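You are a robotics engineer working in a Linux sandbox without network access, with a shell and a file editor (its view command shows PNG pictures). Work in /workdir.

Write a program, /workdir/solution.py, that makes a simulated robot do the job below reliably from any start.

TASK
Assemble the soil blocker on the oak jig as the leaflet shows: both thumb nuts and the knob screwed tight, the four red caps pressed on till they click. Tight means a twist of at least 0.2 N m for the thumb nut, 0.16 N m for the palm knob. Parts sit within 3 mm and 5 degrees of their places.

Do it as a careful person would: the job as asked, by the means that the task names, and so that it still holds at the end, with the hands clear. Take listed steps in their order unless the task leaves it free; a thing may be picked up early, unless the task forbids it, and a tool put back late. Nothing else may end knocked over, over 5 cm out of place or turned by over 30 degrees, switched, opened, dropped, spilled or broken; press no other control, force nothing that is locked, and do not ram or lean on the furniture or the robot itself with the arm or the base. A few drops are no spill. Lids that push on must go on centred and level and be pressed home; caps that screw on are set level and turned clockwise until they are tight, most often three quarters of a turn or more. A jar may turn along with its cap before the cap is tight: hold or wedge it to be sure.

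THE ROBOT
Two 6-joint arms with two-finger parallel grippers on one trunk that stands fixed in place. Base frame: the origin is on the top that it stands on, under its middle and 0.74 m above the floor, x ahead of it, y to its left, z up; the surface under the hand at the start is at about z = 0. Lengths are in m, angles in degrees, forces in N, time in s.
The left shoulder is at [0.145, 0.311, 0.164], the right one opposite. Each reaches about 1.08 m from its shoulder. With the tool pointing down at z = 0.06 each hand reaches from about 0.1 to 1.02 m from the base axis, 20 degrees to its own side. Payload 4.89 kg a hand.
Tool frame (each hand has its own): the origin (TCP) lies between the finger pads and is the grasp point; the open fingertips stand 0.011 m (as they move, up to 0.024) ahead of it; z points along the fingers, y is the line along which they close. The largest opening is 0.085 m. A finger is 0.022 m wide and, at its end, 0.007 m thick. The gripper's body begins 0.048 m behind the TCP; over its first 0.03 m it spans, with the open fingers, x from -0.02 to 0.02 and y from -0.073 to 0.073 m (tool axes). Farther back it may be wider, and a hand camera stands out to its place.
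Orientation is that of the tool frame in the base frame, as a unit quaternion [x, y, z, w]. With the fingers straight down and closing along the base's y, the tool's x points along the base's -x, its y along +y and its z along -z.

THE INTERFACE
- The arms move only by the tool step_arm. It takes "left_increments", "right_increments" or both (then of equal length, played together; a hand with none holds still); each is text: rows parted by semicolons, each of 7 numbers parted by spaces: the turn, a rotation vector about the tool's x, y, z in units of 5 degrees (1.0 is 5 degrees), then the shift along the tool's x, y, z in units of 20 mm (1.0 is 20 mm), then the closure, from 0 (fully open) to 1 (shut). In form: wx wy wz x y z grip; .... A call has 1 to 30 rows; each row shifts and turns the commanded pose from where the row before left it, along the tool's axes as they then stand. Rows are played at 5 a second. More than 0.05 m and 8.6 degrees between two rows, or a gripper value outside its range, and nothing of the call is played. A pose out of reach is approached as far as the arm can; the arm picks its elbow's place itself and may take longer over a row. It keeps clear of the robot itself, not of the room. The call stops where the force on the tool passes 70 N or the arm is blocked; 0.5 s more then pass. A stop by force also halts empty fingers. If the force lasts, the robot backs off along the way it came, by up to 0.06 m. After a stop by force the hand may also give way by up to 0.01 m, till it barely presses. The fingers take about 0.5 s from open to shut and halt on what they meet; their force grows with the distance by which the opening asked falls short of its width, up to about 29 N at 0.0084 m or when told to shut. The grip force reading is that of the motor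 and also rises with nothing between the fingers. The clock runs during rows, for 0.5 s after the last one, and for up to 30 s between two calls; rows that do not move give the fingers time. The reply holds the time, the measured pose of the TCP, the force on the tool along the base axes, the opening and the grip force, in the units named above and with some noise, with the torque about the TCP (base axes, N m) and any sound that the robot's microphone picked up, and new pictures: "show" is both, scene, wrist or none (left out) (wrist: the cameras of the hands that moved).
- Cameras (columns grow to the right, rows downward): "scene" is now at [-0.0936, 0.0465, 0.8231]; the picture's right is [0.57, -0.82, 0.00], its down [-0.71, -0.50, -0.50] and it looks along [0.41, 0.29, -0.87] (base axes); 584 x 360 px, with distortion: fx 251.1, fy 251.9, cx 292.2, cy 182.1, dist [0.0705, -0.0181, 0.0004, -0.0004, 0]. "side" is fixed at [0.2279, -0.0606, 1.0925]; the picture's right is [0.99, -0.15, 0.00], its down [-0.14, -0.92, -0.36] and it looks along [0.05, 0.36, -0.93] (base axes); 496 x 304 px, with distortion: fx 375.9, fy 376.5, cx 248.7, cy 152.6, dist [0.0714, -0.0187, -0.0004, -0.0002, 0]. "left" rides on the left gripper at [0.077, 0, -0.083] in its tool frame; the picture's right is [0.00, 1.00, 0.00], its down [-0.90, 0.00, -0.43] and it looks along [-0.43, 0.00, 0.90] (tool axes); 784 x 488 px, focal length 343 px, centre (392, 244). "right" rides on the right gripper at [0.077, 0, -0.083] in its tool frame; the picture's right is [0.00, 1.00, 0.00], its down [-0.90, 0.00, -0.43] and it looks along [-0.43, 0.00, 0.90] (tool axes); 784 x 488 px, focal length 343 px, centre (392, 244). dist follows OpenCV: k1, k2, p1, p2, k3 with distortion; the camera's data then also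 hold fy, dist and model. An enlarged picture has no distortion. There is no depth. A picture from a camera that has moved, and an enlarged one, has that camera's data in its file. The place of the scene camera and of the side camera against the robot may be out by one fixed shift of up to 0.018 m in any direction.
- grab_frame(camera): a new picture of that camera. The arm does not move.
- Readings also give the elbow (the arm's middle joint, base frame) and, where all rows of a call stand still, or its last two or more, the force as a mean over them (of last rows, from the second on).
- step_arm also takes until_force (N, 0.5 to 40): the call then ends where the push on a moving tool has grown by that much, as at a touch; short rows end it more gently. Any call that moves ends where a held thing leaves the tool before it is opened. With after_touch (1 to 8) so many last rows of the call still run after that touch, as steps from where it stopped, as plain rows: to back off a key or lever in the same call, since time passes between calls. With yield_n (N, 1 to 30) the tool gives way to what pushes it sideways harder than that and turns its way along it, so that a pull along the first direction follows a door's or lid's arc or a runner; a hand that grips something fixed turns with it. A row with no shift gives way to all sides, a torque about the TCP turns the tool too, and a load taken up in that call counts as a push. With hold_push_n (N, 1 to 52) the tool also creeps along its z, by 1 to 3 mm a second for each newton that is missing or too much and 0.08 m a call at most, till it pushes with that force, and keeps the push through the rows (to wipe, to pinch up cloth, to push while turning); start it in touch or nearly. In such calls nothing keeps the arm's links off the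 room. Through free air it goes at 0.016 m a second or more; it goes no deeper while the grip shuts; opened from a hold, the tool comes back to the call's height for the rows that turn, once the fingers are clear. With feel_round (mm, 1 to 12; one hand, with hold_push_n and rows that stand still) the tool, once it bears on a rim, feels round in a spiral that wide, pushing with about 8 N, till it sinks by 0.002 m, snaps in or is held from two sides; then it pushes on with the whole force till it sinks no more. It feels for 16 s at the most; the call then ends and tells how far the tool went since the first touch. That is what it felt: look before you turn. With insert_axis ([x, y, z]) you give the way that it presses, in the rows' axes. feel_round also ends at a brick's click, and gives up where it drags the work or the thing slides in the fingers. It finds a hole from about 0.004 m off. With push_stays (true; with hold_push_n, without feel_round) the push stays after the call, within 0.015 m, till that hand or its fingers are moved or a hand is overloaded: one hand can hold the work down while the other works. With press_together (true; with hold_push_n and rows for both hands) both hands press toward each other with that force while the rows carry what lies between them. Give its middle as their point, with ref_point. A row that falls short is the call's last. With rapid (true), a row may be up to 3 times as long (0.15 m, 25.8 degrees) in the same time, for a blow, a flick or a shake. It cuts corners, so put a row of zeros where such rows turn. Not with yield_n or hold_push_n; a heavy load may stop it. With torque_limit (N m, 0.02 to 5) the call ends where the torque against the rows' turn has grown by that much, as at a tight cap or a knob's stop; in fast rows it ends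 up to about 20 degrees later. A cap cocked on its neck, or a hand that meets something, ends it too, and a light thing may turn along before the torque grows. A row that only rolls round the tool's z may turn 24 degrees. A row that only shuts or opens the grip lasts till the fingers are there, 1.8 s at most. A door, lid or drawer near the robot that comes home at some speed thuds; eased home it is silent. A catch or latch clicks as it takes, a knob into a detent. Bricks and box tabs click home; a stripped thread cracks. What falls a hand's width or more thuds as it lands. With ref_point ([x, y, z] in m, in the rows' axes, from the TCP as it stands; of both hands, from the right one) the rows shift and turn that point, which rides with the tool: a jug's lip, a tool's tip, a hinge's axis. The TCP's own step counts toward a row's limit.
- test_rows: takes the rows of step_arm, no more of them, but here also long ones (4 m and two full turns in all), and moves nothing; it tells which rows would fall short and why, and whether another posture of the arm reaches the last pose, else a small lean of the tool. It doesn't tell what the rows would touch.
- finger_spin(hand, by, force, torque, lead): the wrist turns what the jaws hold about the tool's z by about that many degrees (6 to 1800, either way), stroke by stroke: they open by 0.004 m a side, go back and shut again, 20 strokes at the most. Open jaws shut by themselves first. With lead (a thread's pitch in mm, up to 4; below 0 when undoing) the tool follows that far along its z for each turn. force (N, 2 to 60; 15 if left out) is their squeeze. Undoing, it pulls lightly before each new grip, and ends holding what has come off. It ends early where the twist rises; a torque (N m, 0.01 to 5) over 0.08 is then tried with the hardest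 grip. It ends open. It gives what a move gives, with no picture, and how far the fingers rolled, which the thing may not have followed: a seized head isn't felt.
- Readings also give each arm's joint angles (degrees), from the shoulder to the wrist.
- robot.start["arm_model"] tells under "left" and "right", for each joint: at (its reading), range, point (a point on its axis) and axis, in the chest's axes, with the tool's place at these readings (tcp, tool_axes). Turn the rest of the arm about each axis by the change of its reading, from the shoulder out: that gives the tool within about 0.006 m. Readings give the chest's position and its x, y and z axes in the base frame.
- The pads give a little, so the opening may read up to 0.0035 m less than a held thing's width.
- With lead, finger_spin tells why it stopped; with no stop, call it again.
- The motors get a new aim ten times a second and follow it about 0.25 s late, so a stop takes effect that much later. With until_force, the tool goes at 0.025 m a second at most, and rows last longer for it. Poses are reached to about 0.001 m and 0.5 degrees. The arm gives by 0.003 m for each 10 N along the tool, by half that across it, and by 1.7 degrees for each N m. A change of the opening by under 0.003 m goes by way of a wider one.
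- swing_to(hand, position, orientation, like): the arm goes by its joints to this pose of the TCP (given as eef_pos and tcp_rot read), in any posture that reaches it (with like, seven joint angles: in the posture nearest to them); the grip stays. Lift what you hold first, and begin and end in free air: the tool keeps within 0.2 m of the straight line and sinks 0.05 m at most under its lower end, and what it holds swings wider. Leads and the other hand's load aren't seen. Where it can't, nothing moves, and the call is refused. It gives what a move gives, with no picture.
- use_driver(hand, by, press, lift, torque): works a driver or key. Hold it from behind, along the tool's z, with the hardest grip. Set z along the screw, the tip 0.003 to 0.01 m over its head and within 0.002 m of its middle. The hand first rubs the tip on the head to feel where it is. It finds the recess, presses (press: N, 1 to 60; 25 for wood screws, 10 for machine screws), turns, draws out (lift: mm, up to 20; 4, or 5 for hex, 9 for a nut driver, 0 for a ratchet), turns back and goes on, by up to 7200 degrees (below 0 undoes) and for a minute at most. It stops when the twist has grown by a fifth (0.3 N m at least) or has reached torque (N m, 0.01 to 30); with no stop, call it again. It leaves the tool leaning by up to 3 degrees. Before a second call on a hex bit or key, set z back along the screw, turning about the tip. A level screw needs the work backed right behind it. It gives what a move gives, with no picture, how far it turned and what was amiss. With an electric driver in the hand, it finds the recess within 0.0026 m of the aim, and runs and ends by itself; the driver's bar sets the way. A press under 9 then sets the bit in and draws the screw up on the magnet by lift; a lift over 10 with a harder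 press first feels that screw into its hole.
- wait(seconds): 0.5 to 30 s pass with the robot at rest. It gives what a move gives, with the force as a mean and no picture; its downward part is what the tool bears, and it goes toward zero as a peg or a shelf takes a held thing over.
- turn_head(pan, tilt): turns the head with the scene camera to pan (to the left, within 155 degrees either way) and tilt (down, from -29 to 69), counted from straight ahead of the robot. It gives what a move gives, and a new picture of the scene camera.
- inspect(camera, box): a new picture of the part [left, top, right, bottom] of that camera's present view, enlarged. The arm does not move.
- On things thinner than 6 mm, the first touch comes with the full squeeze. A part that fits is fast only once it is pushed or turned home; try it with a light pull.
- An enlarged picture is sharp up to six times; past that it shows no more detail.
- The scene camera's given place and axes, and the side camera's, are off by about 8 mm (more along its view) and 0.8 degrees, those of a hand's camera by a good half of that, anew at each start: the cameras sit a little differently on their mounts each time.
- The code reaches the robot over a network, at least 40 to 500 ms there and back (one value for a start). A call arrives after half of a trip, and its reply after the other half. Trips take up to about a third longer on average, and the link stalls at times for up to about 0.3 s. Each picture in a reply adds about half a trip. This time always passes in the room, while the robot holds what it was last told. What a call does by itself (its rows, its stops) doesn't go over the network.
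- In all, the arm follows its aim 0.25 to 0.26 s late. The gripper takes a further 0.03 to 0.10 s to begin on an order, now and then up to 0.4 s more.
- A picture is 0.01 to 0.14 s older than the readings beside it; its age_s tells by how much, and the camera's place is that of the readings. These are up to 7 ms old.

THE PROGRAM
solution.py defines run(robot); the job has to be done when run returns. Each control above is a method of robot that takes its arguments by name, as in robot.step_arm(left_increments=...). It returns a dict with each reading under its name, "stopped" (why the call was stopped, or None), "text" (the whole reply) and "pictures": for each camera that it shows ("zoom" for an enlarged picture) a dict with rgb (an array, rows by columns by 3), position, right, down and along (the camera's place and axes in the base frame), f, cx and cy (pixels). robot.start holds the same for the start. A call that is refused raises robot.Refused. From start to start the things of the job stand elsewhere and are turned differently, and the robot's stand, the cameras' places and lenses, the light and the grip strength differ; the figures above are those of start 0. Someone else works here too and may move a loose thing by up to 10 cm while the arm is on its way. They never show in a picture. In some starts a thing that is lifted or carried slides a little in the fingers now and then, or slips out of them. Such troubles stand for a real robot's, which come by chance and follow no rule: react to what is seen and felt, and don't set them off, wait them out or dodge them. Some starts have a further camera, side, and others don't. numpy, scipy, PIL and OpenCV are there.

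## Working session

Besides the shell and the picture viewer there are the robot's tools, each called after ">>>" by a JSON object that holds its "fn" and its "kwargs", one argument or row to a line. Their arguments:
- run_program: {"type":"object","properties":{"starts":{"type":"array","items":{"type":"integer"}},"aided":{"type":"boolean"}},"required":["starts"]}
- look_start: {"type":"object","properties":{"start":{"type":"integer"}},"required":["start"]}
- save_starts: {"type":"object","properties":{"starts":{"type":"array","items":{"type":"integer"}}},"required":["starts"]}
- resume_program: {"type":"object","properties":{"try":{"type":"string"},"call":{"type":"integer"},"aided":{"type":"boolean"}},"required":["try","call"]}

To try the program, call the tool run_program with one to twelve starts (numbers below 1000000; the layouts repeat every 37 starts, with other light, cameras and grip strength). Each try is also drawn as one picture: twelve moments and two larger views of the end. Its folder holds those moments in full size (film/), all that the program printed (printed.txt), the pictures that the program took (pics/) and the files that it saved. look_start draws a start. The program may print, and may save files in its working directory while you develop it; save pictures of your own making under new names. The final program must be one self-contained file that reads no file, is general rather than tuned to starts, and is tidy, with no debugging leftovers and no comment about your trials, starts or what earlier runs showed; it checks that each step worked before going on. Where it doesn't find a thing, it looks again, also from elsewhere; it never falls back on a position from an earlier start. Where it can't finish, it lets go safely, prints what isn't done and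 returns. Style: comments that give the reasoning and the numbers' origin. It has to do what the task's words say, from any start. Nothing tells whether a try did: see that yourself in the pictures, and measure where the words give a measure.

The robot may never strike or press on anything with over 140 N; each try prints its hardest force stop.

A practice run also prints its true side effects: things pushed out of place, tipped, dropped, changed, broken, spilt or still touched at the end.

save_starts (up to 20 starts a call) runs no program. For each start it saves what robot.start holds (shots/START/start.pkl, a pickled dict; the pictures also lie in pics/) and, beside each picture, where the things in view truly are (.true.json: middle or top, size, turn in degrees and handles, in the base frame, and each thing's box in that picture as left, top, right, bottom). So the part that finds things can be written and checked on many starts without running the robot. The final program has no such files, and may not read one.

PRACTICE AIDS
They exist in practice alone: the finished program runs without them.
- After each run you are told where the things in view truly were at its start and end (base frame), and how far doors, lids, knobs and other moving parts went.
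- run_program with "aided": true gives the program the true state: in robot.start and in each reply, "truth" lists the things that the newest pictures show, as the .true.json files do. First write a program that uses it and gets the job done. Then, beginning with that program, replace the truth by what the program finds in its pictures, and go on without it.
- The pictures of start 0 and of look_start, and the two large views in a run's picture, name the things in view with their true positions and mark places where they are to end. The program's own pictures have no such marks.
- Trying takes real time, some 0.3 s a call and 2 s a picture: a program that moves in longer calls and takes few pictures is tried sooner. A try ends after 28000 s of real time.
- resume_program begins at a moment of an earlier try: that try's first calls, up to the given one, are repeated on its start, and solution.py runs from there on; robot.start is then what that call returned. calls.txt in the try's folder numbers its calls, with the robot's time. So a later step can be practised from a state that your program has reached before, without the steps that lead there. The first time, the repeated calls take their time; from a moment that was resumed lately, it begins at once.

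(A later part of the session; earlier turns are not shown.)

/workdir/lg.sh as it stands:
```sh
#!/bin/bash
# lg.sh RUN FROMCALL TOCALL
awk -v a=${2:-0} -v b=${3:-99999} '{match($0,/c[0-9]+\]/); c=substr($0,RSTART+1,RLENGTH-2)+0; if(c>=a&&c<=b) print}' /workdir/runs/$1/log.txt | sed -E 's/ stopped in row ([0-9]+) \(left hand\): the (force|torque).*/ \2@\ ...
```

View /workdir/runs/049_start46/film.png

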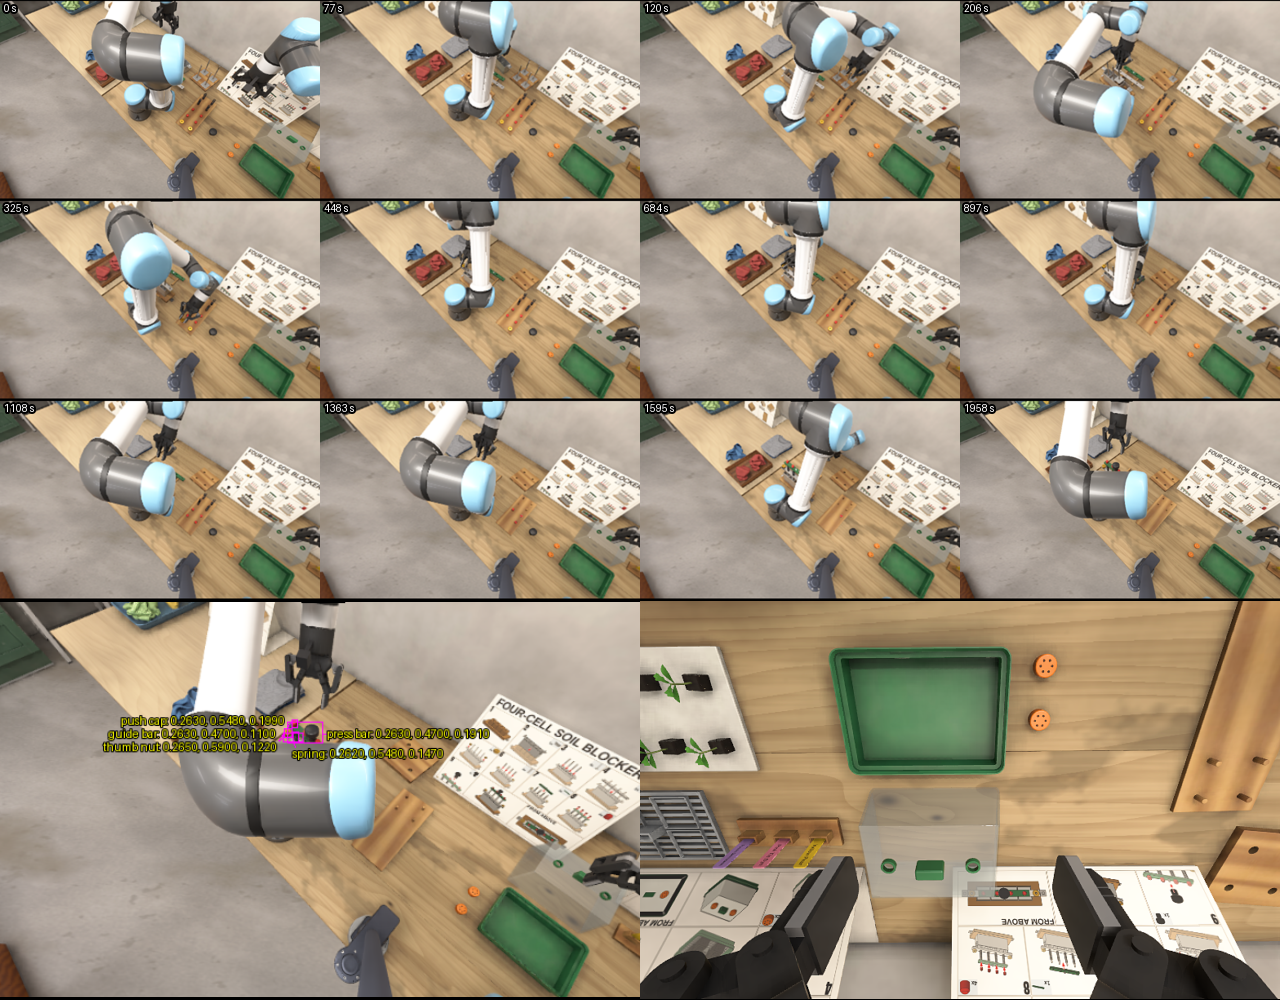

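```bash
cd /workdir && sed -n '1,3p;410,414p' runs/049_start46/calls.txt | cut -c1-400; ls runs/049_start46/pics | wc -l; ls runs/049_start46/pics | tail -5; ls runs/049_start46/film; du -sh runs; df -h /workdir | tail -1; ./lg.sh 049_start46 690 860 | cut -c1-170 | head -70
```

```text
1 2.0 s step_arm
2 4.2 s step_arm
3 4.2 s grab_frame
410 684.3 s step_arm
411 685.3 s step_arm
412 687.0 s step_arm
413 687.1 s test_rows
414 687.5 s test_rows
278
965_zoom.png
969_zoom.json
969_zoom.png
973_zoom.json
973_zoom.png
00_0s.png
01_77s.png
02_120s.png
03_206s.png
04_325s.png
05_448s.png
06_684s.png
07_897s.png
08_1108s.png
09_1363s.png
10_1595s.png
11_1958s.png
7.4G	runs
/dev/vda        252G  9.0G   73G  11% /
[ 1188 c695] grip [ 0. 0. 30.] (0, 30, 0, 0.014) open 0.030 cpu 208 rss 310
[ 1200 c699] fit close_in spring v78 q1.00 [361.1 113.6 8.5] y-1.0 t0.1 d[ 0. -0.3 0. ] 
[ 1200 c699] pick spring
[ 1207 c704] fit refit spring v79 q1.00 [361.5 112.7 38.8] y0.5 t0.1 d[-0. -0.3 -0. ] 
[ 1207 c704] held True slid [-0. -0.3 -0. ] turn [ 0.1 -0. 0. ]
[ 1207 c704] -> True tool [ 0.5 0. 30. ] kind (0, 30, 0, 0.014) w 0.0144
[ 1207 c704] insert spring
[ 1215 c708] fit refit spring v80 q1.00 [263.2 444.2 223.4] y0.2 t0.1 d[-0. -0.3 -0. ] 
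[ 1215 c708] held True slid [-0. -0.3 -0. ] turn [ 0.1 -0.1 0. ]
[ 1227 c714] step: [266.9 444.5 177.9] [0.0, 0.0, -0.7] 0.0144 force@2
[ 1227 c714] settle -0.7,-1.1,-0.11 -0.4,0.5,-0.11 -0.4,0.5,-0.11
[ 1227 c714] -> tool [ 0.2 0.1 29.9] off [0.2 0.4 0.5] click False
[ 1233 c720] fit measure spring v81 q1.00 [263.9 444.2 115.1] y-0.1 t0.0 d[ 0.4 -0.2 0.1] 
[ 1233 c720] step spring 3
[ 1233 c721] fit measure rod v82 q0.75 [262.6 393. 58. ] y-0.1 t0.0 d[-1.1 -0.5 0. ] 
[ 1233 c727] grip [-0. 0. 25.] (0, 25, 0, 0.014) open 0.030 cpu 213 rss 310
[ 1243 c731] fit close_in spring v83 q1.00 [417.9 114.8 8.8] y-1.7 t0.2 d[-0.3 -0.7 0. ] 
[ 1243 c731] pick spring
[ 1248 c734] settle -1.3,0.6,-0.10
[ 1251 c737] fit refit spring v84 q1.00 [417.4 115.5 39.2] y-1.3 t0.3 d[-0.2 -0.2 -0. ] 
[ 1251 c737] held True slid [-0.3 -0.3 -0. ] turn [ 0.2 -0.1 -0. ]
[ 1251 c737] -> True tool [-1.5 0. 24.8] kind (0, 25, 0, 0.014) w 0.0144
[ 1251 c737] insert spring
[ 1258 c743] fit refit spring v85 q1.00 [262. 392.8 223.7] y-19.8 t0.0 d[-0.3 -0.2 -0. ] 
[ 1258 c743] held True slid [-0.2 -0.3 -0. ] turn [ 0.2 -0.1 -0. ]
[ 1268 c747] step: [265.3 392.5 179.2] [0.0, -0.1, 0.7] 0.0144 force@2
[ 1268 c747] settle -0.7,0.2,-0.13
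[ 1268 c747] -> tool [-19.9 -0.3 24.9] off [ 0.3 -0.1 0.8] click False
[ 1275 c753] fit measure spring v86 q0.97 [263.5 392.9 115.1] y-20.4 t0.0 d[ 0.6 -0. 0.1] 
[ 1275 c753] step press bar 0
[ 1275 c754] fit measure rod v87 q0.73 [263.8 546.1 58. ] y-89.8 t0.1 d[ 0. -0.3 0. ] 
[ 1275 c755] fit measure rod v88 q0.77 [263.5 496. 58. ] y-0.2 t0.0 d[ 0. -0. 0.] 
[ 1275 c756] fit measure rod v89 q0.77 [263.5 444. 58. ] y-0.0 t0.0 d[0.2 0. 0. ] 
[ 1275 c757] fit measure rod v90 q0.75 [262.8 393.2 58. ] y-0.1 t0.0 d[0.1 0.2 0. ] 
[ 1275 c763] grip [93. 0. 10.] (0, 10, 0, 0.0045) open 0.034 cpu 218 rss 310
[ 1286 c767] fit close_in press bar v91 q0.96 [432.6 461.8 14.1] y93.0 t0.0 d[-0.2 0.3 -0. ] 
[ 1286 c767] pick press bar
[ 1292 c770] settle -0.5,0.8,-0.22
[ 1294 c773] fit refit press bar v92 q0.89 [433.1 462. 44.2] y93.1 t0.3 d[ 0.3 -0.3 -0. ] 
[ 1294 c773] held True slid [-0.3 -0.3 -0. ] turn [ 0. -0.3 -0.1]
[ 1294 c773] -> True tool [93. 0. 10.] kind (0, 10, 0, 0.0045) w 0.0237
[ 1294 c773] insert press bar
[ 1305 c778] fit refit press bar v93 q0.81 [263.6 469.3 225.1] y-90.1 t0.9 d[-0.2 -0.1 0. ] 
[ 1305 c778] held True slid [ 0. -0.2 0. ] turn [ 0. 0.8 -0.2]
[ 1311 c780] step: [263.1 469.8 205.7] [-0.1, 0.0, 0.7] 0.0237 force@11
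[ 1311 c780] -> tool [-90.3 0.2 9.7] off [-0.4 0.4 -0.2] click False
[ 1319 c786] fit measure press bar v94 q0.98 [263.1 470.5 179.8] y-90.3 t0.0 d[ 0.1 0.2 -0.2] 
[ 1319 c786] step cap 0
[ 1319 c787] fit measure rod v95 q0.81 [263.5 545.7 58. ] y-89.8 t0.1 d[-0.3 -0.4 0. ] 
[ 1319 c793] grip [-0. 0. 30.] (0, 30, 0, 0.0045) open 0.030 cpu 226 rss 310
[ 1331 c797] fit close_in cap v96 q0.97 [245.8 174.8 8.4] y-5.9 t0.0 d[ 0.1 -0.3 -0. ] 
[ 1331 c797] pick cap
[ 1337 c802] fit refit cap v97 q0.91 [244.7 174.9 38.4] y-0.1 t0.0 d[-0.6 -0.3 -0. ] 
[ 1337 c802] held True slid [-0.6 -0.3 -0. ] turn [-0. -0. -0.]
[ 1337 c802] -> True tool [-0. -0. 30.] kind (0, 30, 0, 0.0045) w 0.0158
[ 1337 c802] insert cap
[ 1345 c806] fit refit cap v98 q0.91 [263.8 546.2 222.1] y-0.1 t0.0 d[-0.6 -0.3 -0. ] 
[ 1345 c806] held True slid [-0.6 -0.3 -0. ] turn [ 0. -0. -0.]
[ 1349 c808] step: [267.5 547. 221.4] [-0.1, 0.3, 0.5] 0.0158 heard: snap force@7
[ 1349 c808] -> tool [-0.1 -0. 30.1] off [0.6 1. 0.6] click True
[ 1354 c814] fit measure cap v99 q1.00 [264.1 546.8 191.1] y-0.1 t0.0 d[0. 0. 0.1] 
[ 1354 c814] step cap 1
[ 1354 c815] fit measure rod v100 q0.88 [263.4 496.1 58.1] y-0.2 t0.0 d[-0.1 0. 0.1] 
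[ 1354 c827] grip [-0. 0. 30.] (0, 30, 0, 0.0045) open 0.030 cpu 235 rss 310
[ 1370 c831] fit close_in cap v101 q1.00 [247.3 110.8 8.1] y-6.5 t0.1 d[ 0. -0.2 0. ] 
[ 1370 c831] pick cap
[ 1377 c836] fit refit cap v102 q0.97 [246.9 110.1 38.2] y-0.2 t0.1 d[-0.3 -0.3 -0. ] 
[ 1377 c836] held True slid [-0.3 -0.3 -0. ] turn [ 0. -0. -0.]
[ 1377 c836] -> True tool [-0. 0. 30.1] kind (0, 30, 0, 0.0045) w 0.0161
[ 1377 c836] insert cap
```

```bash
cd /workdir && ./lg.sh 049_start46 413 520 | cut -c1-190 | head -70; echo; ./lg.sh 049_start48 0 400 | grep -n -A22 "Dropped" | cut -c1-190 | head -50
```

```text
[ 692 c416] fit measure mould v44 q0.84 [263.4 470.4 19.8] y-90.8 t0.0 d[-0.6 -0.4 -0.2] 
[ 692 c418] grip [-0. 0. 45.] (0, 45, 0, 0.005) open 0.040 cpu 161 rss 310
[ 703 c423] fit close_in thumb nut v45 q0.97 [190.6 109.5 8.1] y0.1 t0.0 d[ 0.1 -0.2 0. ] 
[ 703 c423] pick thumb nut
[ 708 c427] settle 0.6,1.0,0.04 1.1,0.2,0.04
[ 711 c429] step: [199.9 109.3 65.3] [0.3, -0.1, -0.2] 0.0 stopped in row 6 (left hand): the held thing left the tool; the commanded pose is now the measured o
[ 711 c429] ! pick Dropped()
[ 711 c429] ! step Dropped()
[ 714 c431] step thumb nut 1
[ 722 c435] fit measure mould v46 q0.84 [263.2 470.3 19.8] y-90.8 t0.0 d[-0.2 -0.1 -0.2] 
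[ 722 c435] search thumb nut
[ 744 c451] take_stock 
[ 744 c451] -> jig [262.7 470.2 0. ] y90.1 t0.0 mould:0 ejector:0 guide bar:0 thumb nut:1 spring:4 press bar:1 cap:4 knob:1
[ 744 c451] examine thumb nut
[ 763 c463] -> True v53 q0.96 mid [189.9 108.7 15.9] t0.0 
[ 763 c463] -> ['[189.9 108.7 8.9] y-0.6 t0.0']
[ 763 c465] grip [-0. 0. 45.] (0, 45, 0, 0.005) open 0.040 cpu 174 rss 310
[ 774 c469] fit close_in thumb nut v54 q1.00 [190.3 108.8 8.9] y-0.6 t0.0 d[0.4 0.1 0. ] 
[ 774 c469] pick thumb nut
[ 781 c473] step: [199.9 107.8 65.7] [-0.2, -0.2, -0.3] 0.0 stopped in row 6 (left hand): the held thing left the tool; the commanded pose is now the measured o
[ 781 c473] ! pick Dropped()
[ 781 c473] ! step Dropped()
[ 784 c475] step thumb nut 1
[ 791 c479] fit measure mould v55 q0.86 [263.1 470.5 19.8] y-90.8 t0.0 d[-0. 0.2 -0.2] 
[ 791 c479] search thumb nut
[ 814 c495] take_stock 
[ 814 c495] -> jig [262.7 470.2 0. ] y90.1 t0.0 mould:0 ejector:0 guide bar:0 thumb nut:1 spring:4 press bar:1 cap:4 knob:1
[ 814 c495] examine thumb nut
[ 832 c507] -> True v62 q0.90 mid [191.1 108.8 15.3] t0.0 
[ 832 c507] -> ['[191.1 108.8 8.3] y-1.5 t0.0']
[ 832 c509] grip [-0. -0. 45.] (0, 45, 0, 0.005) open 0.040 cpu 186 rss 310
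[ 843 c513] fit close_in thumb nut v63 q0.95 [191.2 108.6 8.3] y-1.5 t0.0 d[ 0.1 -0.2 0. ] 
[ 843 c513] pick thumb nut
[ 849 c517] settle 0.5,0.8,0.06 1.4,0.5,0.06
[ 852 c520] fit refit thumb nut v64 q0.95 [190.9 108. 38.3] y-0.0 t0.3 d[-0.1 -0.2 0. ] 
[ 852 c520] held True slid [-0.1 -0.2 0. ] turn [ 0. 0. -0.]
[ 852 c520] -> True tool [ 0. -0. 45.] kind (0, 45, 0, 0.005) w 0.026
[ 852 c520] insert thumb nut

49:[ 195 c97] ! insert Dropped()
50:[ 195 c97] ! step Dropped()
51-[ 198 c99] step ejector 1
52-[ 202 c103] fit measure mould v23 q0.79 [262.2 470.7 19.6] y-90.0 t0.0 d[ 0.1 0.1 -0.4] 
53-[ 202 c103] search ejector
54-[ 228 c119] take_stock 
55-[ 228 c119] -> jig [262.2 469.9 0. ] y90.1 t0.0 mould:0 ejector:2 guide bar:1 thumb nut:2 spring:4 press bar:1 cap:4 knob:1
56-[ 228 c119] examine ejector
57-[ 266 c139] -> True v32 q0.63 lump 892 [513.6 411.5 21.5] mid [545.9 429.4 14. ] t98.5 
58-[ 266 c139] -> ['[485.9 393.6 24.5] y-143.5 t98.5', '[440.5 233. 4.8] y85.9 t0.0', '[520.2 227. 5. ] y86.0 t0.0']
59-[ 266 c142] grip [-149.1 0.8 -8.5] (4, 90, 0, 0.014) open 0.036 cpu 158 rss 312
60-[ 286 c146] fit close_in ejector v33 q0.66 [485.5 393.7 24.7] y-144.6 t98.7 d[-0.4 -0. 0. ] 
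61-[ 286 c146] pick ejector
62-[ 293 c149] settle 0.2,0.9,-0.07
63-[ 296 c152] fit refit ejector v34 q0.59 [485. 393.5 52.6] y38.4 t97.7 d[-0.1 -0.1 -0.7] 
64-[ 296 c152] held True slid [ 2.2 -0.1 0.3] turn [-0. -4.5 0.1]
65-[ 296 c152] -> True tool [-149.2 0.7 -8.7] kind (4, 90, 0, 0.014) w 0.0075
66-[ 296 c152] insert ejector
67-[ 309 c157] fit refit ejector v35 q0.80 [253.4 495.7 109.4] y0.0 t6.2 d[ 0.7 -0. -0. ] 
68-[ 309 c157] held True slid [ 0.8 -0. 0. ] turn [-0. 1.6 0.1]
69-[ 317 c159] step: [275.4 496. 129.7] [-0.2, -1.6, 1.2] 0.0075 force@13
70-[ 317 c159] -> tool [-0.1 0.1 88.7] off [-0.8 -0.2 -2. ] click False
71-[ 326 c165] fit measure rod v36 q0.77 [262. 496.3 58. ] y0.1 t0.1 d[0.6 0.2 0. ] 
72-[ 326 c165] step ejector 2
```

```bash
cd /workdir && for s in 42 55; do grep -B9 -A6 "examine" runs/049_start$s/log.txt | cut -c1-170; echo; done
```

```text
[   143 c80]   fit measure rod v18 q0.73 [263.6 548.1  58. ] y0.0 t0.0 d[0.1 0.8 0. ] 
[   143 c80] step ejector 1
[   143 c81]   fit measure mould v19 q0.89 [264.1 470.6  19.7] y-89.8 t0.0 d[ 0.  -0.3 -0.3] 
[   143 c83]   grip [-1.4  0.  25. ] (0, 25, 0, 0.014) open 0.036 cpu 128 rss 310
[   154 c87]   fit close_in ejector v20 q0.96 [499.5 240.1   5.7] y88.6 t0.2 d[-0.2 -0.1  0. ] 
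[   154 c87] pick ejector
[   161 c92]   fit refit ejector v21 q0.70 [499.1 240.3  35.6] y-1.3 t0.3 d[-0.8 -0.1 -0. ] 
[   161 c92]   held False slid [ -0.1  -0.1 -18.7] turn [-0.1  0.3  0.4]
[   165 c93]    step: [500.9 239.1 161.1] [-0.1, -0.7, 0.3] 0.008 stopped in row 5 (left hand): the force on the tool changed by as much as was asked; the commanded p
[   168 c95] examine ejector
[   194 c115]   -> True v26 q0.91 mid [499.4 239.3  75.6] t0.2 
[   194 c115]   -> False tool [-1.4  0.1 24.8] kind (0, 25, 0, 0.014) w 0.0258
[   194 c118]   grip [88.7 -0.1 24.9] (0, 25, 0, 0.014) open 0.036 cpu 141 rss 310
[   210 c123]   fit close_in ejector v27 q0.96 [499.7 239.7   5. ] y88.6 t0.1 d[0.1 0.2 0. ] 
[   210 c123] pick ejector
[   217 c128]   fit refit ejector v28 q0.92 [500.2 239.3  35.8] y88.5 t0.2 d[-0.   0.2  0. ] 

[  1432 c863]   -> tool [50.2 -0.2 25.1] off [-0.1  0.3 -0.3] click True
[  1439 c869]   fit measure cap v97 q1.00 [263.2 392.9 191.1] y50.6 t0.0 d[-0.  -0.7  0.1] 
[  1439 c869] step knob 0
[  1439 c870]   fit measure press bar v98 q0.99 [262.  469.6 179.9] y-90.1 t0.0 d[ 0.2 -0.2 -0.1] 
[  1439 c872]   grip [-0.  0. 25.] (0, 25, 0, 0.009) open 0.060 cpu 233 rss 312
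[  1449 c877]   fit close_in knob v99 q0.52 [136.6 100.7   1.3] y-5.7 t0.0 d[-0.6 -0.4 -0. ] 
[  1449 c877] search knob
[  1471 c893] take_stock 
[  1471 c893]   -> jig [262.6 469.9   0. ] y90.1 t0.0 mould:0 ejector:0 guide bar:0 thumb nut:0 spring:0 press bar:0 cap:0 knob:1
[  1471 c893] examine knob
[  1490 c905]   -> True v106 q0.66 mid [136.  100.8  21.5] t0.0 
[  1490 c905]   -> ['[136.  100.8  -1.5] y-0.9 t0.0']
[  1490 c907]   grip [ 0. -0. 25.] (0, 25, 0, 0.009) open 0.060 cpu 247 rss 312
[  1503 c911]   fit close_in knob v107 q0.82 [136.6 100.6  -1.5] y-0.9 t0.0 d[ 0.5 -0.1  0. ] 
[  1503 c911] pick knob
[  1508 c914]    settle 1.9,-0.5,-0.16
```

```bash
cd /workdir && cat src/a_geometry.py src/b_shapes.py
```

```text
# ---------------------------------------------------------------- geometry
UP = np.array([0.0, 0.0, 1.0])
ARM_BASE = np.array([0.06, 0.42, 0.164])  # where the left arm's first two axes meet


def spin(angle):
    """Rotation matrix of a turn about the vertical (radians)."""
    return Rot.from_rotvec(angle * UP).as_matrix()


def down(yaw, lean=0.0):
    """Tool axes with the fingers down (degrees).

    At yaw 0 the fingers close along the base's y and the camera is on the
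    robot's side. A positive lean moves the wrist away from the camera's side.
    """
    return spin(np.radians(yaw)) @ Rot.from_euler("y", 180 + lean, degrees=True).as_matrix()


def angles(axes):
    """Yaw, roll and lean of the tool, in degrees, as down() counts them."""
    return np.degrees([np.arctan2(-axes[0, 1], axes[1, 1]), np.arcsin(np.clip(axes[2, 1], -1, 1)),
                       np.arctan2(axes[2, 0], -axes[2, 2])])


def turn_between(a, b):
    """Rotation vector, in the base's axes, that takes axes a to axes b."""
    return Rot.from_matrix(b @ a.T).as_rotvec()


def wrap(angle, period):
    """The angle of least size that equals this one, given a symmetry period."""
    return (angle + period / 2) % period - period / 2


def unit(v):
    return v / np.maximum(np.linalg.norm(v, axis=-1, keepdims=True), 1e-12)


class Pose:
    """Place p and axes R of a tool or part. A part's z is its upright axis."""

    def __init__(self, p, R=None):
        self.p = np.array(p, float)
        self.R = np.eye(3) if R is None else np.array(R, float)

    def __matmul__(self, other):
        return Pose(self.p + self.R @ other.p, self.R @ other.R)

    def inv(self):
        return Pose(-self.R.T @ self.p, self.R.T)

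    def at(self, *point):
        return self.p + self.R @ np.array(point, float)

    def carry(self, points):
        """Points of this frame, in the frame that the pose is given in."""
        return self.p + points @ self.R.T

    def shifted(self, by):
        return Pose(self.p + by, self.R)

    def at_height(self, z):
        return Pose([self.p[0], self.p[1], z], self.R)

    def turned(self, centre, turn):
        """The pose after the rotation matrix `turn` about a point."""
        return Pose(centre + turn @ (self.p - centre), turn @ self.R)

    @property
    def yaw(self):
        return np.arctan2(self.R[1, 0], self.R[0, 0])

    @property
    def tilt(self):
        return np.degrees(np.arccos(np.clip(self.R[2, 2], -1, 1)))


def heading(tool):
    """Where the arm points for this tool pose (degrees). In robot.start["arm_model"]
    the wrist is 0.242 m behind the TCP and 0.134 m beside the arm's plane."""
    x, y, _ = tool.at(0, 0, -0.242) - ARM_BASE
    return np.degrees(np.arctan2(y, x) + np.arcsin(0.134 / max(np.hypot(x, y), 0.134)))


def attitude(tool):
    """The tool's angles, with the yaw within half a turn of the arm's heading:
    a move between two such never passes the stop of the last joint."""
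    yaw, roll, lean = angles(tool.R)
    return np.array([heading(tool) + wrap(yaw - heading(tool), 360), roll, lean])


def between(a, b, t):
    """A tool pose on the way from a to b."""
    mix = (1 - t) * attitude(a) + t * attitude(b)
    return Pose(a.p + t * (b.p - a.p), Rot.from_euler("ZXY", mix, degrees=True).as_matrix() @ down(0))


def line(start, goal, step, turn=7.0):
    """Tool poses along a straight move that starts and ends gently."""
    rows = max(np.linalg.norm(goal.p - start.p) / step,
               np.linalg.norm(attitude(goal) - attitude(start)) / turn)
    speed = np.ones(int(np.ceil(rows)) + 2 if rows > 1 else 1)
    speed[[0, -1]] *= 0.4
    return [between(start, goal, t) for t in np.cumsum(speed) / speed.sum()]


# ------------------------------------------------------------------ shapes
# Sizes in this section are in mm. They were measured on the parts in enlarged
# pictures and by touch. A part's origin is the middle of its foot, x its length.
MM = 0.001
PITCH = 51.25                                # of the posts, cells and rod holes
CELLS = PITCH * np.array([1.5, 0.5, -0.5, -1.5])
STUD = 120.0                                 # from the mould's middle to a stud
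FULL_OPEN = 0.085
BORDER, HOLE, RIDGE = range(3)               # kinds of edge


def block(length, width, low, high, x=0.0, y=0.0):
    """Corners of a box."""
    return np.array(list(itertools.product((x - length / 2, x + length / 2),
                                           (y - width / 2, y + width / 2), (low, high))))


def turned(*profile, x=0.0):
    """Corners of a round piece with this profile of (height, radius)."""
    angles = np.linspace(0, 2 * np.pi, 32, endpoint=False)
    return np.array([(x + r * np.cos(a), r * np.sin(a), z) for z, r in profile for a in angles])


def edge(a, b, face, other_face, outward, kind, spacing):
    """Samples along an edge: place, extent, its two faces, outward, kind."""
    count = max(1, round(np.linalg.norm(b - a) / spacing))
    places = a + (np.arange(count)[:, None] + 0.5) / count * (b - a)
    return np.c_[places, np.tile([*(b - a) / count, *face, *other_face, *outward, kind], (count, 1))]


def hole(corners, face=UP):
    """The rim of a hole in a flat face."""
    corners = corners * MM
    return np.vstack([edge(a, b, face, face, unit(corners.mean(0) - (a + b) / 2), HOLE, 0.003)
                      for a, b in zip(corners, np.roll(corners, 1, 0))])


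def bore(radius, z, x=0.0, face=UP):
    return hole(turned((z, radius), x=x)[::2], face)


def ridge(a, b):
    """The bright top of a thin wall."""
    a, b = np.array(a) * MM, np.array(b) * MM
    return edge(a, b, UP, UP, unit(np.cross(b - a, UP)), RIDGE, 0.003)


class Solid:
    """A convex piece."""

    def __init__(self, corners):
        self.hull = ConvexHull(corners * MM)
        self.planes = np.unique(self.hull.equations.round(6), axis=0)

    def edges(self, spacing):
        hull, found = self.hull, []
        for i, (facet, neighbours) in enumerate(zip(hull.simplices, hull.neighbors)):
            for k, j in enumerate(neighbours):
                n, m = hull.equations[[i, j], :3]
                if i < j and n @ m < 0.9999:
                    found.append(edge(*hull.points[np.delete(facet, k)], n, m, unit(n + m),
                                      BORDER, spacing))
        return np.vstack(found)

    def skin(self, spacing):
        """Points all over the surface."""
        found = []
        for corners in self.hull.points[self.hull.simplices]:
            n = int(np.linalg.norm(corners - np.roll(corners, 1, 0), axis=1).max() / spacing) + 1
            shares = [(i, j, n - i - j) for i in range(n + 1) for j in range(n + 1 - i)]
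            found.append(np.array(shares) / n @ corners)
        found = np.vstack(found)
        return found[np.unique(np.round(found / spacing * 1.5), axis=0, return_index=True)[1]]

    def gap(self, points):
        """About how far the points are outside; below zero inside."""
        return (points @ self.planes[:, :3].T + self.planes[:, 3]).max(-1)

    def cut(self, points, ways, margin=0.0):
        """Where the lines from the points along `ways` enter and leave the piece."""
        here = points @ self.planes[:, :3].T + self.planes[:, 3] - margin
        rise = ways @ self.planes[:, :3].T
        crossing = -here / np.where(abs(rise) < 1e-12, 1e-12, rise)
        return (np.where(rise < -1e-12, crossing, -np.inf).max(-1),
                np.where(rise < -1e-12, np.inf, crossing).min(-1))

    def hides(self, points, eye):
        """Whether the piece lies between the eye and each point."""
        enters, leaves = self.cut(points, eye - points)
        return np.maximum(enters, 0) < np.minimum(leaves, 1)


class Shape:
    """What a part looks like: convex pieces, and marks on their faces.

    Seen from above it shows best at the height `level`, and looks the same
    after a turn by `period` degrees (0 for any). `tint` weighs the log colour
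    so that the part is higher than anything round it; a part that has one is
    fitted by its outline in that signal alone. `bulk` are pieces that take up
    room but show no dependable edge.
    """

    def __init__(self, name, level, period, pieces, marks=(), bulk=(), tint=None, spacing=3.0):
        self.name, self.level, self.period = name, level * MM, period
        self.tint = None if tint is None else np.array(tint, np.float32)
        self.solids = [Solid(corners) for corners in (*pieces, *bulk)]
        self.samples = np.vstack([s.edges(spacing * MM) for s in self.solids[:len(pieces)]]
                                 + list(marks))
        self.corners = np.vstack([s.hull.points for s in self.solids])
        self.middle = (self.corners.min(0) + self.corners.max(0)) / 2
        self.size = np.ptp(self.corners, axis=0).max()
        self.skin = np.vstack([s.skin(np.clip(self.size / 30, 0.003, 0.02)) for s in self.solids])

    def edges_from(self, eye):
        """Places, extents, outward directions and kinds of the edges in sight."""
        place, _, n, m, _, kind = np.split(self.samples, [3, 6, 9, 12, 15], axis=1)
        first, second = (((eye - place) * face).sum(1) > 0 for face in (n, m))
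        crease = ((n * m).sum(1) < 0.6) & (self.tint is None)  # over 53 degrees
        seen = self.samples[(first != second) | first & second & (crease | (kind[:, 0] != BORDER))]
        lifted = seen[:, :3] + 0.0002 * (seen[:, 6:9] + seen[:, 9:12])
        seen = seen[~np.any([s.hides(lifted, eye) for s in self.solids], axis=0)]
        return seen[:, :3], seen[:, 3:6], seen[:, 12:15], seen[:, 15]


RED, DARK = (1, -1, 0), (-0.6, -0.3, 0.2)
ROD_TIP = ((138, 3.95), (141.3, 2))
JIG = Shape("jig", 66, 180, [block(272, 90, 0, 20)]
            + [np.r_[block(47.5, 47.5, 20, 61, x), block(40, 40, 61, 66, x)] for x in CELLS],
            [hole(block(15, 15, 66, 66, x)[[0, 2, 6, 4]]) for x in CELLS], spacing=8)
MOULD = Shape("mould", 75, 180, [block(30, 24, 82, 85, x) for x in (-119, 119)]
              + [turned((85, 3), (103, 3), (105, 2), x=x) for x in (-STUD, STUD)],
              [ridge((-101, y, 75), (101, y, 75)) for y in (-26.05, 26.05)]
              + [ridge((x, -24, 75), (x, 24, 75)) for x in (-102.9, -PITCH, 0, PITCH, 102.9)],
              bulk=[block(208, 54, 0, 75)], spacing=4)
EJECTOR = Shape("ejector", 12, 90, [block(46.5, 46.5, 10, 12), turned((12, 3.95), *ROD_TIP)],
                bulk=[block(12, 12, 0, 10)])
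ROD = Shape("rod", 141, 0, [turned((132, 3.95), *ROD_TIP)], [bore(2, 141.3)], spacing=2)
GUIDE_BAR = Shape("guide bar", 10, 180, [block(268, 24, 0, 10)],
                  [bore(r, z, x, face) for z, face in ((10, UP), (0, -UP))
                   for x, r in [(x, 5) for x in CELLS] + [(-STUD, 3.8), (STUD, 3.8)]], spacing=5)
PRESS_BAR = Shape("press bar", 10, 180, [block(190, 24, 0, 10), turned((10, 3.9), (22, 3.9))],
                  [bore(5, z, x, face) for z, face in ((10, UP), (0, -UP)) for x in CELLS], spacing=8)
NUT = Shape("thumb nut", 14, 0,
            [turned((0, 6.5), (4, 6.5)), turned((4, 12.45), (4.3, 12.75), (13.4, 12.75), (14, 12.15))],
            [bore(3.5, 14), bore(12.15, 14), bore(3.5, 0, face=-UP)])
SPRING = Shape("spring", 65, 0, [turned((0.5, 6.85), (65.5, 6.85))], tint=DARK)
CAP = Shape("cap", 12, 0, [turned((0, 7.9), (12.4, 7.9), (15, 5))], tint=RED, spacing=2)
KNOB = Shape("knob", 42, 0, [turned((0, 11.5), (23.5, 11.5)), turned((23.5, 11.5), (29.6, 18)),
                             turned((29.6, 20.75), (42.3, 20.75), (45, 14), (46, 5))], tint=DARK)
# The wooden stands: of the small parts, from the caps' middle; of the ejectors; of the bars.
TRAY = Shape("tray", 8, 360, [block(279, 119, 0, 8, x=28.5)]
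             + [block(7, 7, 8, 38, x, y) for x in (85.5, 142.5) for y in (-32, 32)])
RACK = Shape("rack", 16, 90, [block(150, 150, 0, 16)])
TRESTLE = Shape("trestle", 14, 180, [block(100, 12, 0, 8)] + [block(12, 110, 0, 14, x) for x in (-51, 51)])

SEEN = 0.55  # a true fit mostly has a quality of 0.7 and more, a chance one under 0.4
FAINT = 0.3  # bright steel that mirrors the wood round it shows less


class Thing:
    """A shape at a pose."""

    def __init__(self, shape, pose):
        self.shape, self.pose = shape, pose
        self.sure = SEEN  # the quality of fit that shows it to be there

    @property
    def middle(self):
        return self.pose.at(*self.shape.middle)

    @property
    def corners(self):
        return self.pose.carry(self.shape.corners)

    @property
    def skin(self):
        return self.pose.carry(self.shape.skin)

    def gap(self, points):
        local = self.pose.inv().carry(points)
        return np.min([piece.gap(local) for piece in self.shape.solids], axis=0)

    def hides(self, points, eye):
        local = self.pose.inv()
        return np.any([piece.hides(local.carry(points), local.carry(eye))
                       for piece in self.shape.solids], axis=0)


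# A zone for the hand to keep out of: the leaflet's easel, by the wall at the back right.
EASEL = Thing(Shape("easel", 0, 0, [np.r_[block(190, 430, 0, 0), block(90, 430, 290, 290, x=50)]],
                    spacing=50), Pose([0.645, -0.043, 0]))


def fingertip(opening):
    """How far the tips stand ahead of the TCP (m): 11 mm open, 24 mm shut, on an arc."""
    return np.sqrt(0.0575 ** 2 - (opening / 2 - 0.0057) ** 2) - 0.033


@functools.lru_cache(maxsize=None)
def fingers(opening):
    """Pads, finger backs and links in the tool frame, as pictures of the hand show them."""
    tip, pad = fingertip(opening) / MM, opening / 2 / MM
    side = [block(22, 8, tip - 39, tip, y=pad + 4.3),
            np.r_[block(16, 6, tip - 8, tip - 8, y=pad + 11),
                  block(28, 10, tip - 50, tip - 38, y=pad + 10)],
            np.r_[block(30, 30, tip - 50, tip - 42, y=pad + 17),
                  block(38, 58 + pad / 7, -74 - pad / 2, -63, y=37 + pad / 14)]]
    return [Solid(corners * [1, sign, 1]) for corners in side for sign in (1, -1)]


# The palm, the barrel, the box on its side, and the camera with its bracket.
HAND_BODY = [Solid(corners) for corners in (
    np.r_[block(24, 50, -50, -48), block(24, 84, -104, -80)], turned((-200, 38), (-104, 38)),
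    block(24, 34, -120, -84, x=-42),
    np.array([(x, y, z) for x, z in ((38, -125), (38, -117), (64, -95), (89, -84), (99, -105), (76, -116))
              for y in (-17, 17)]))]
```

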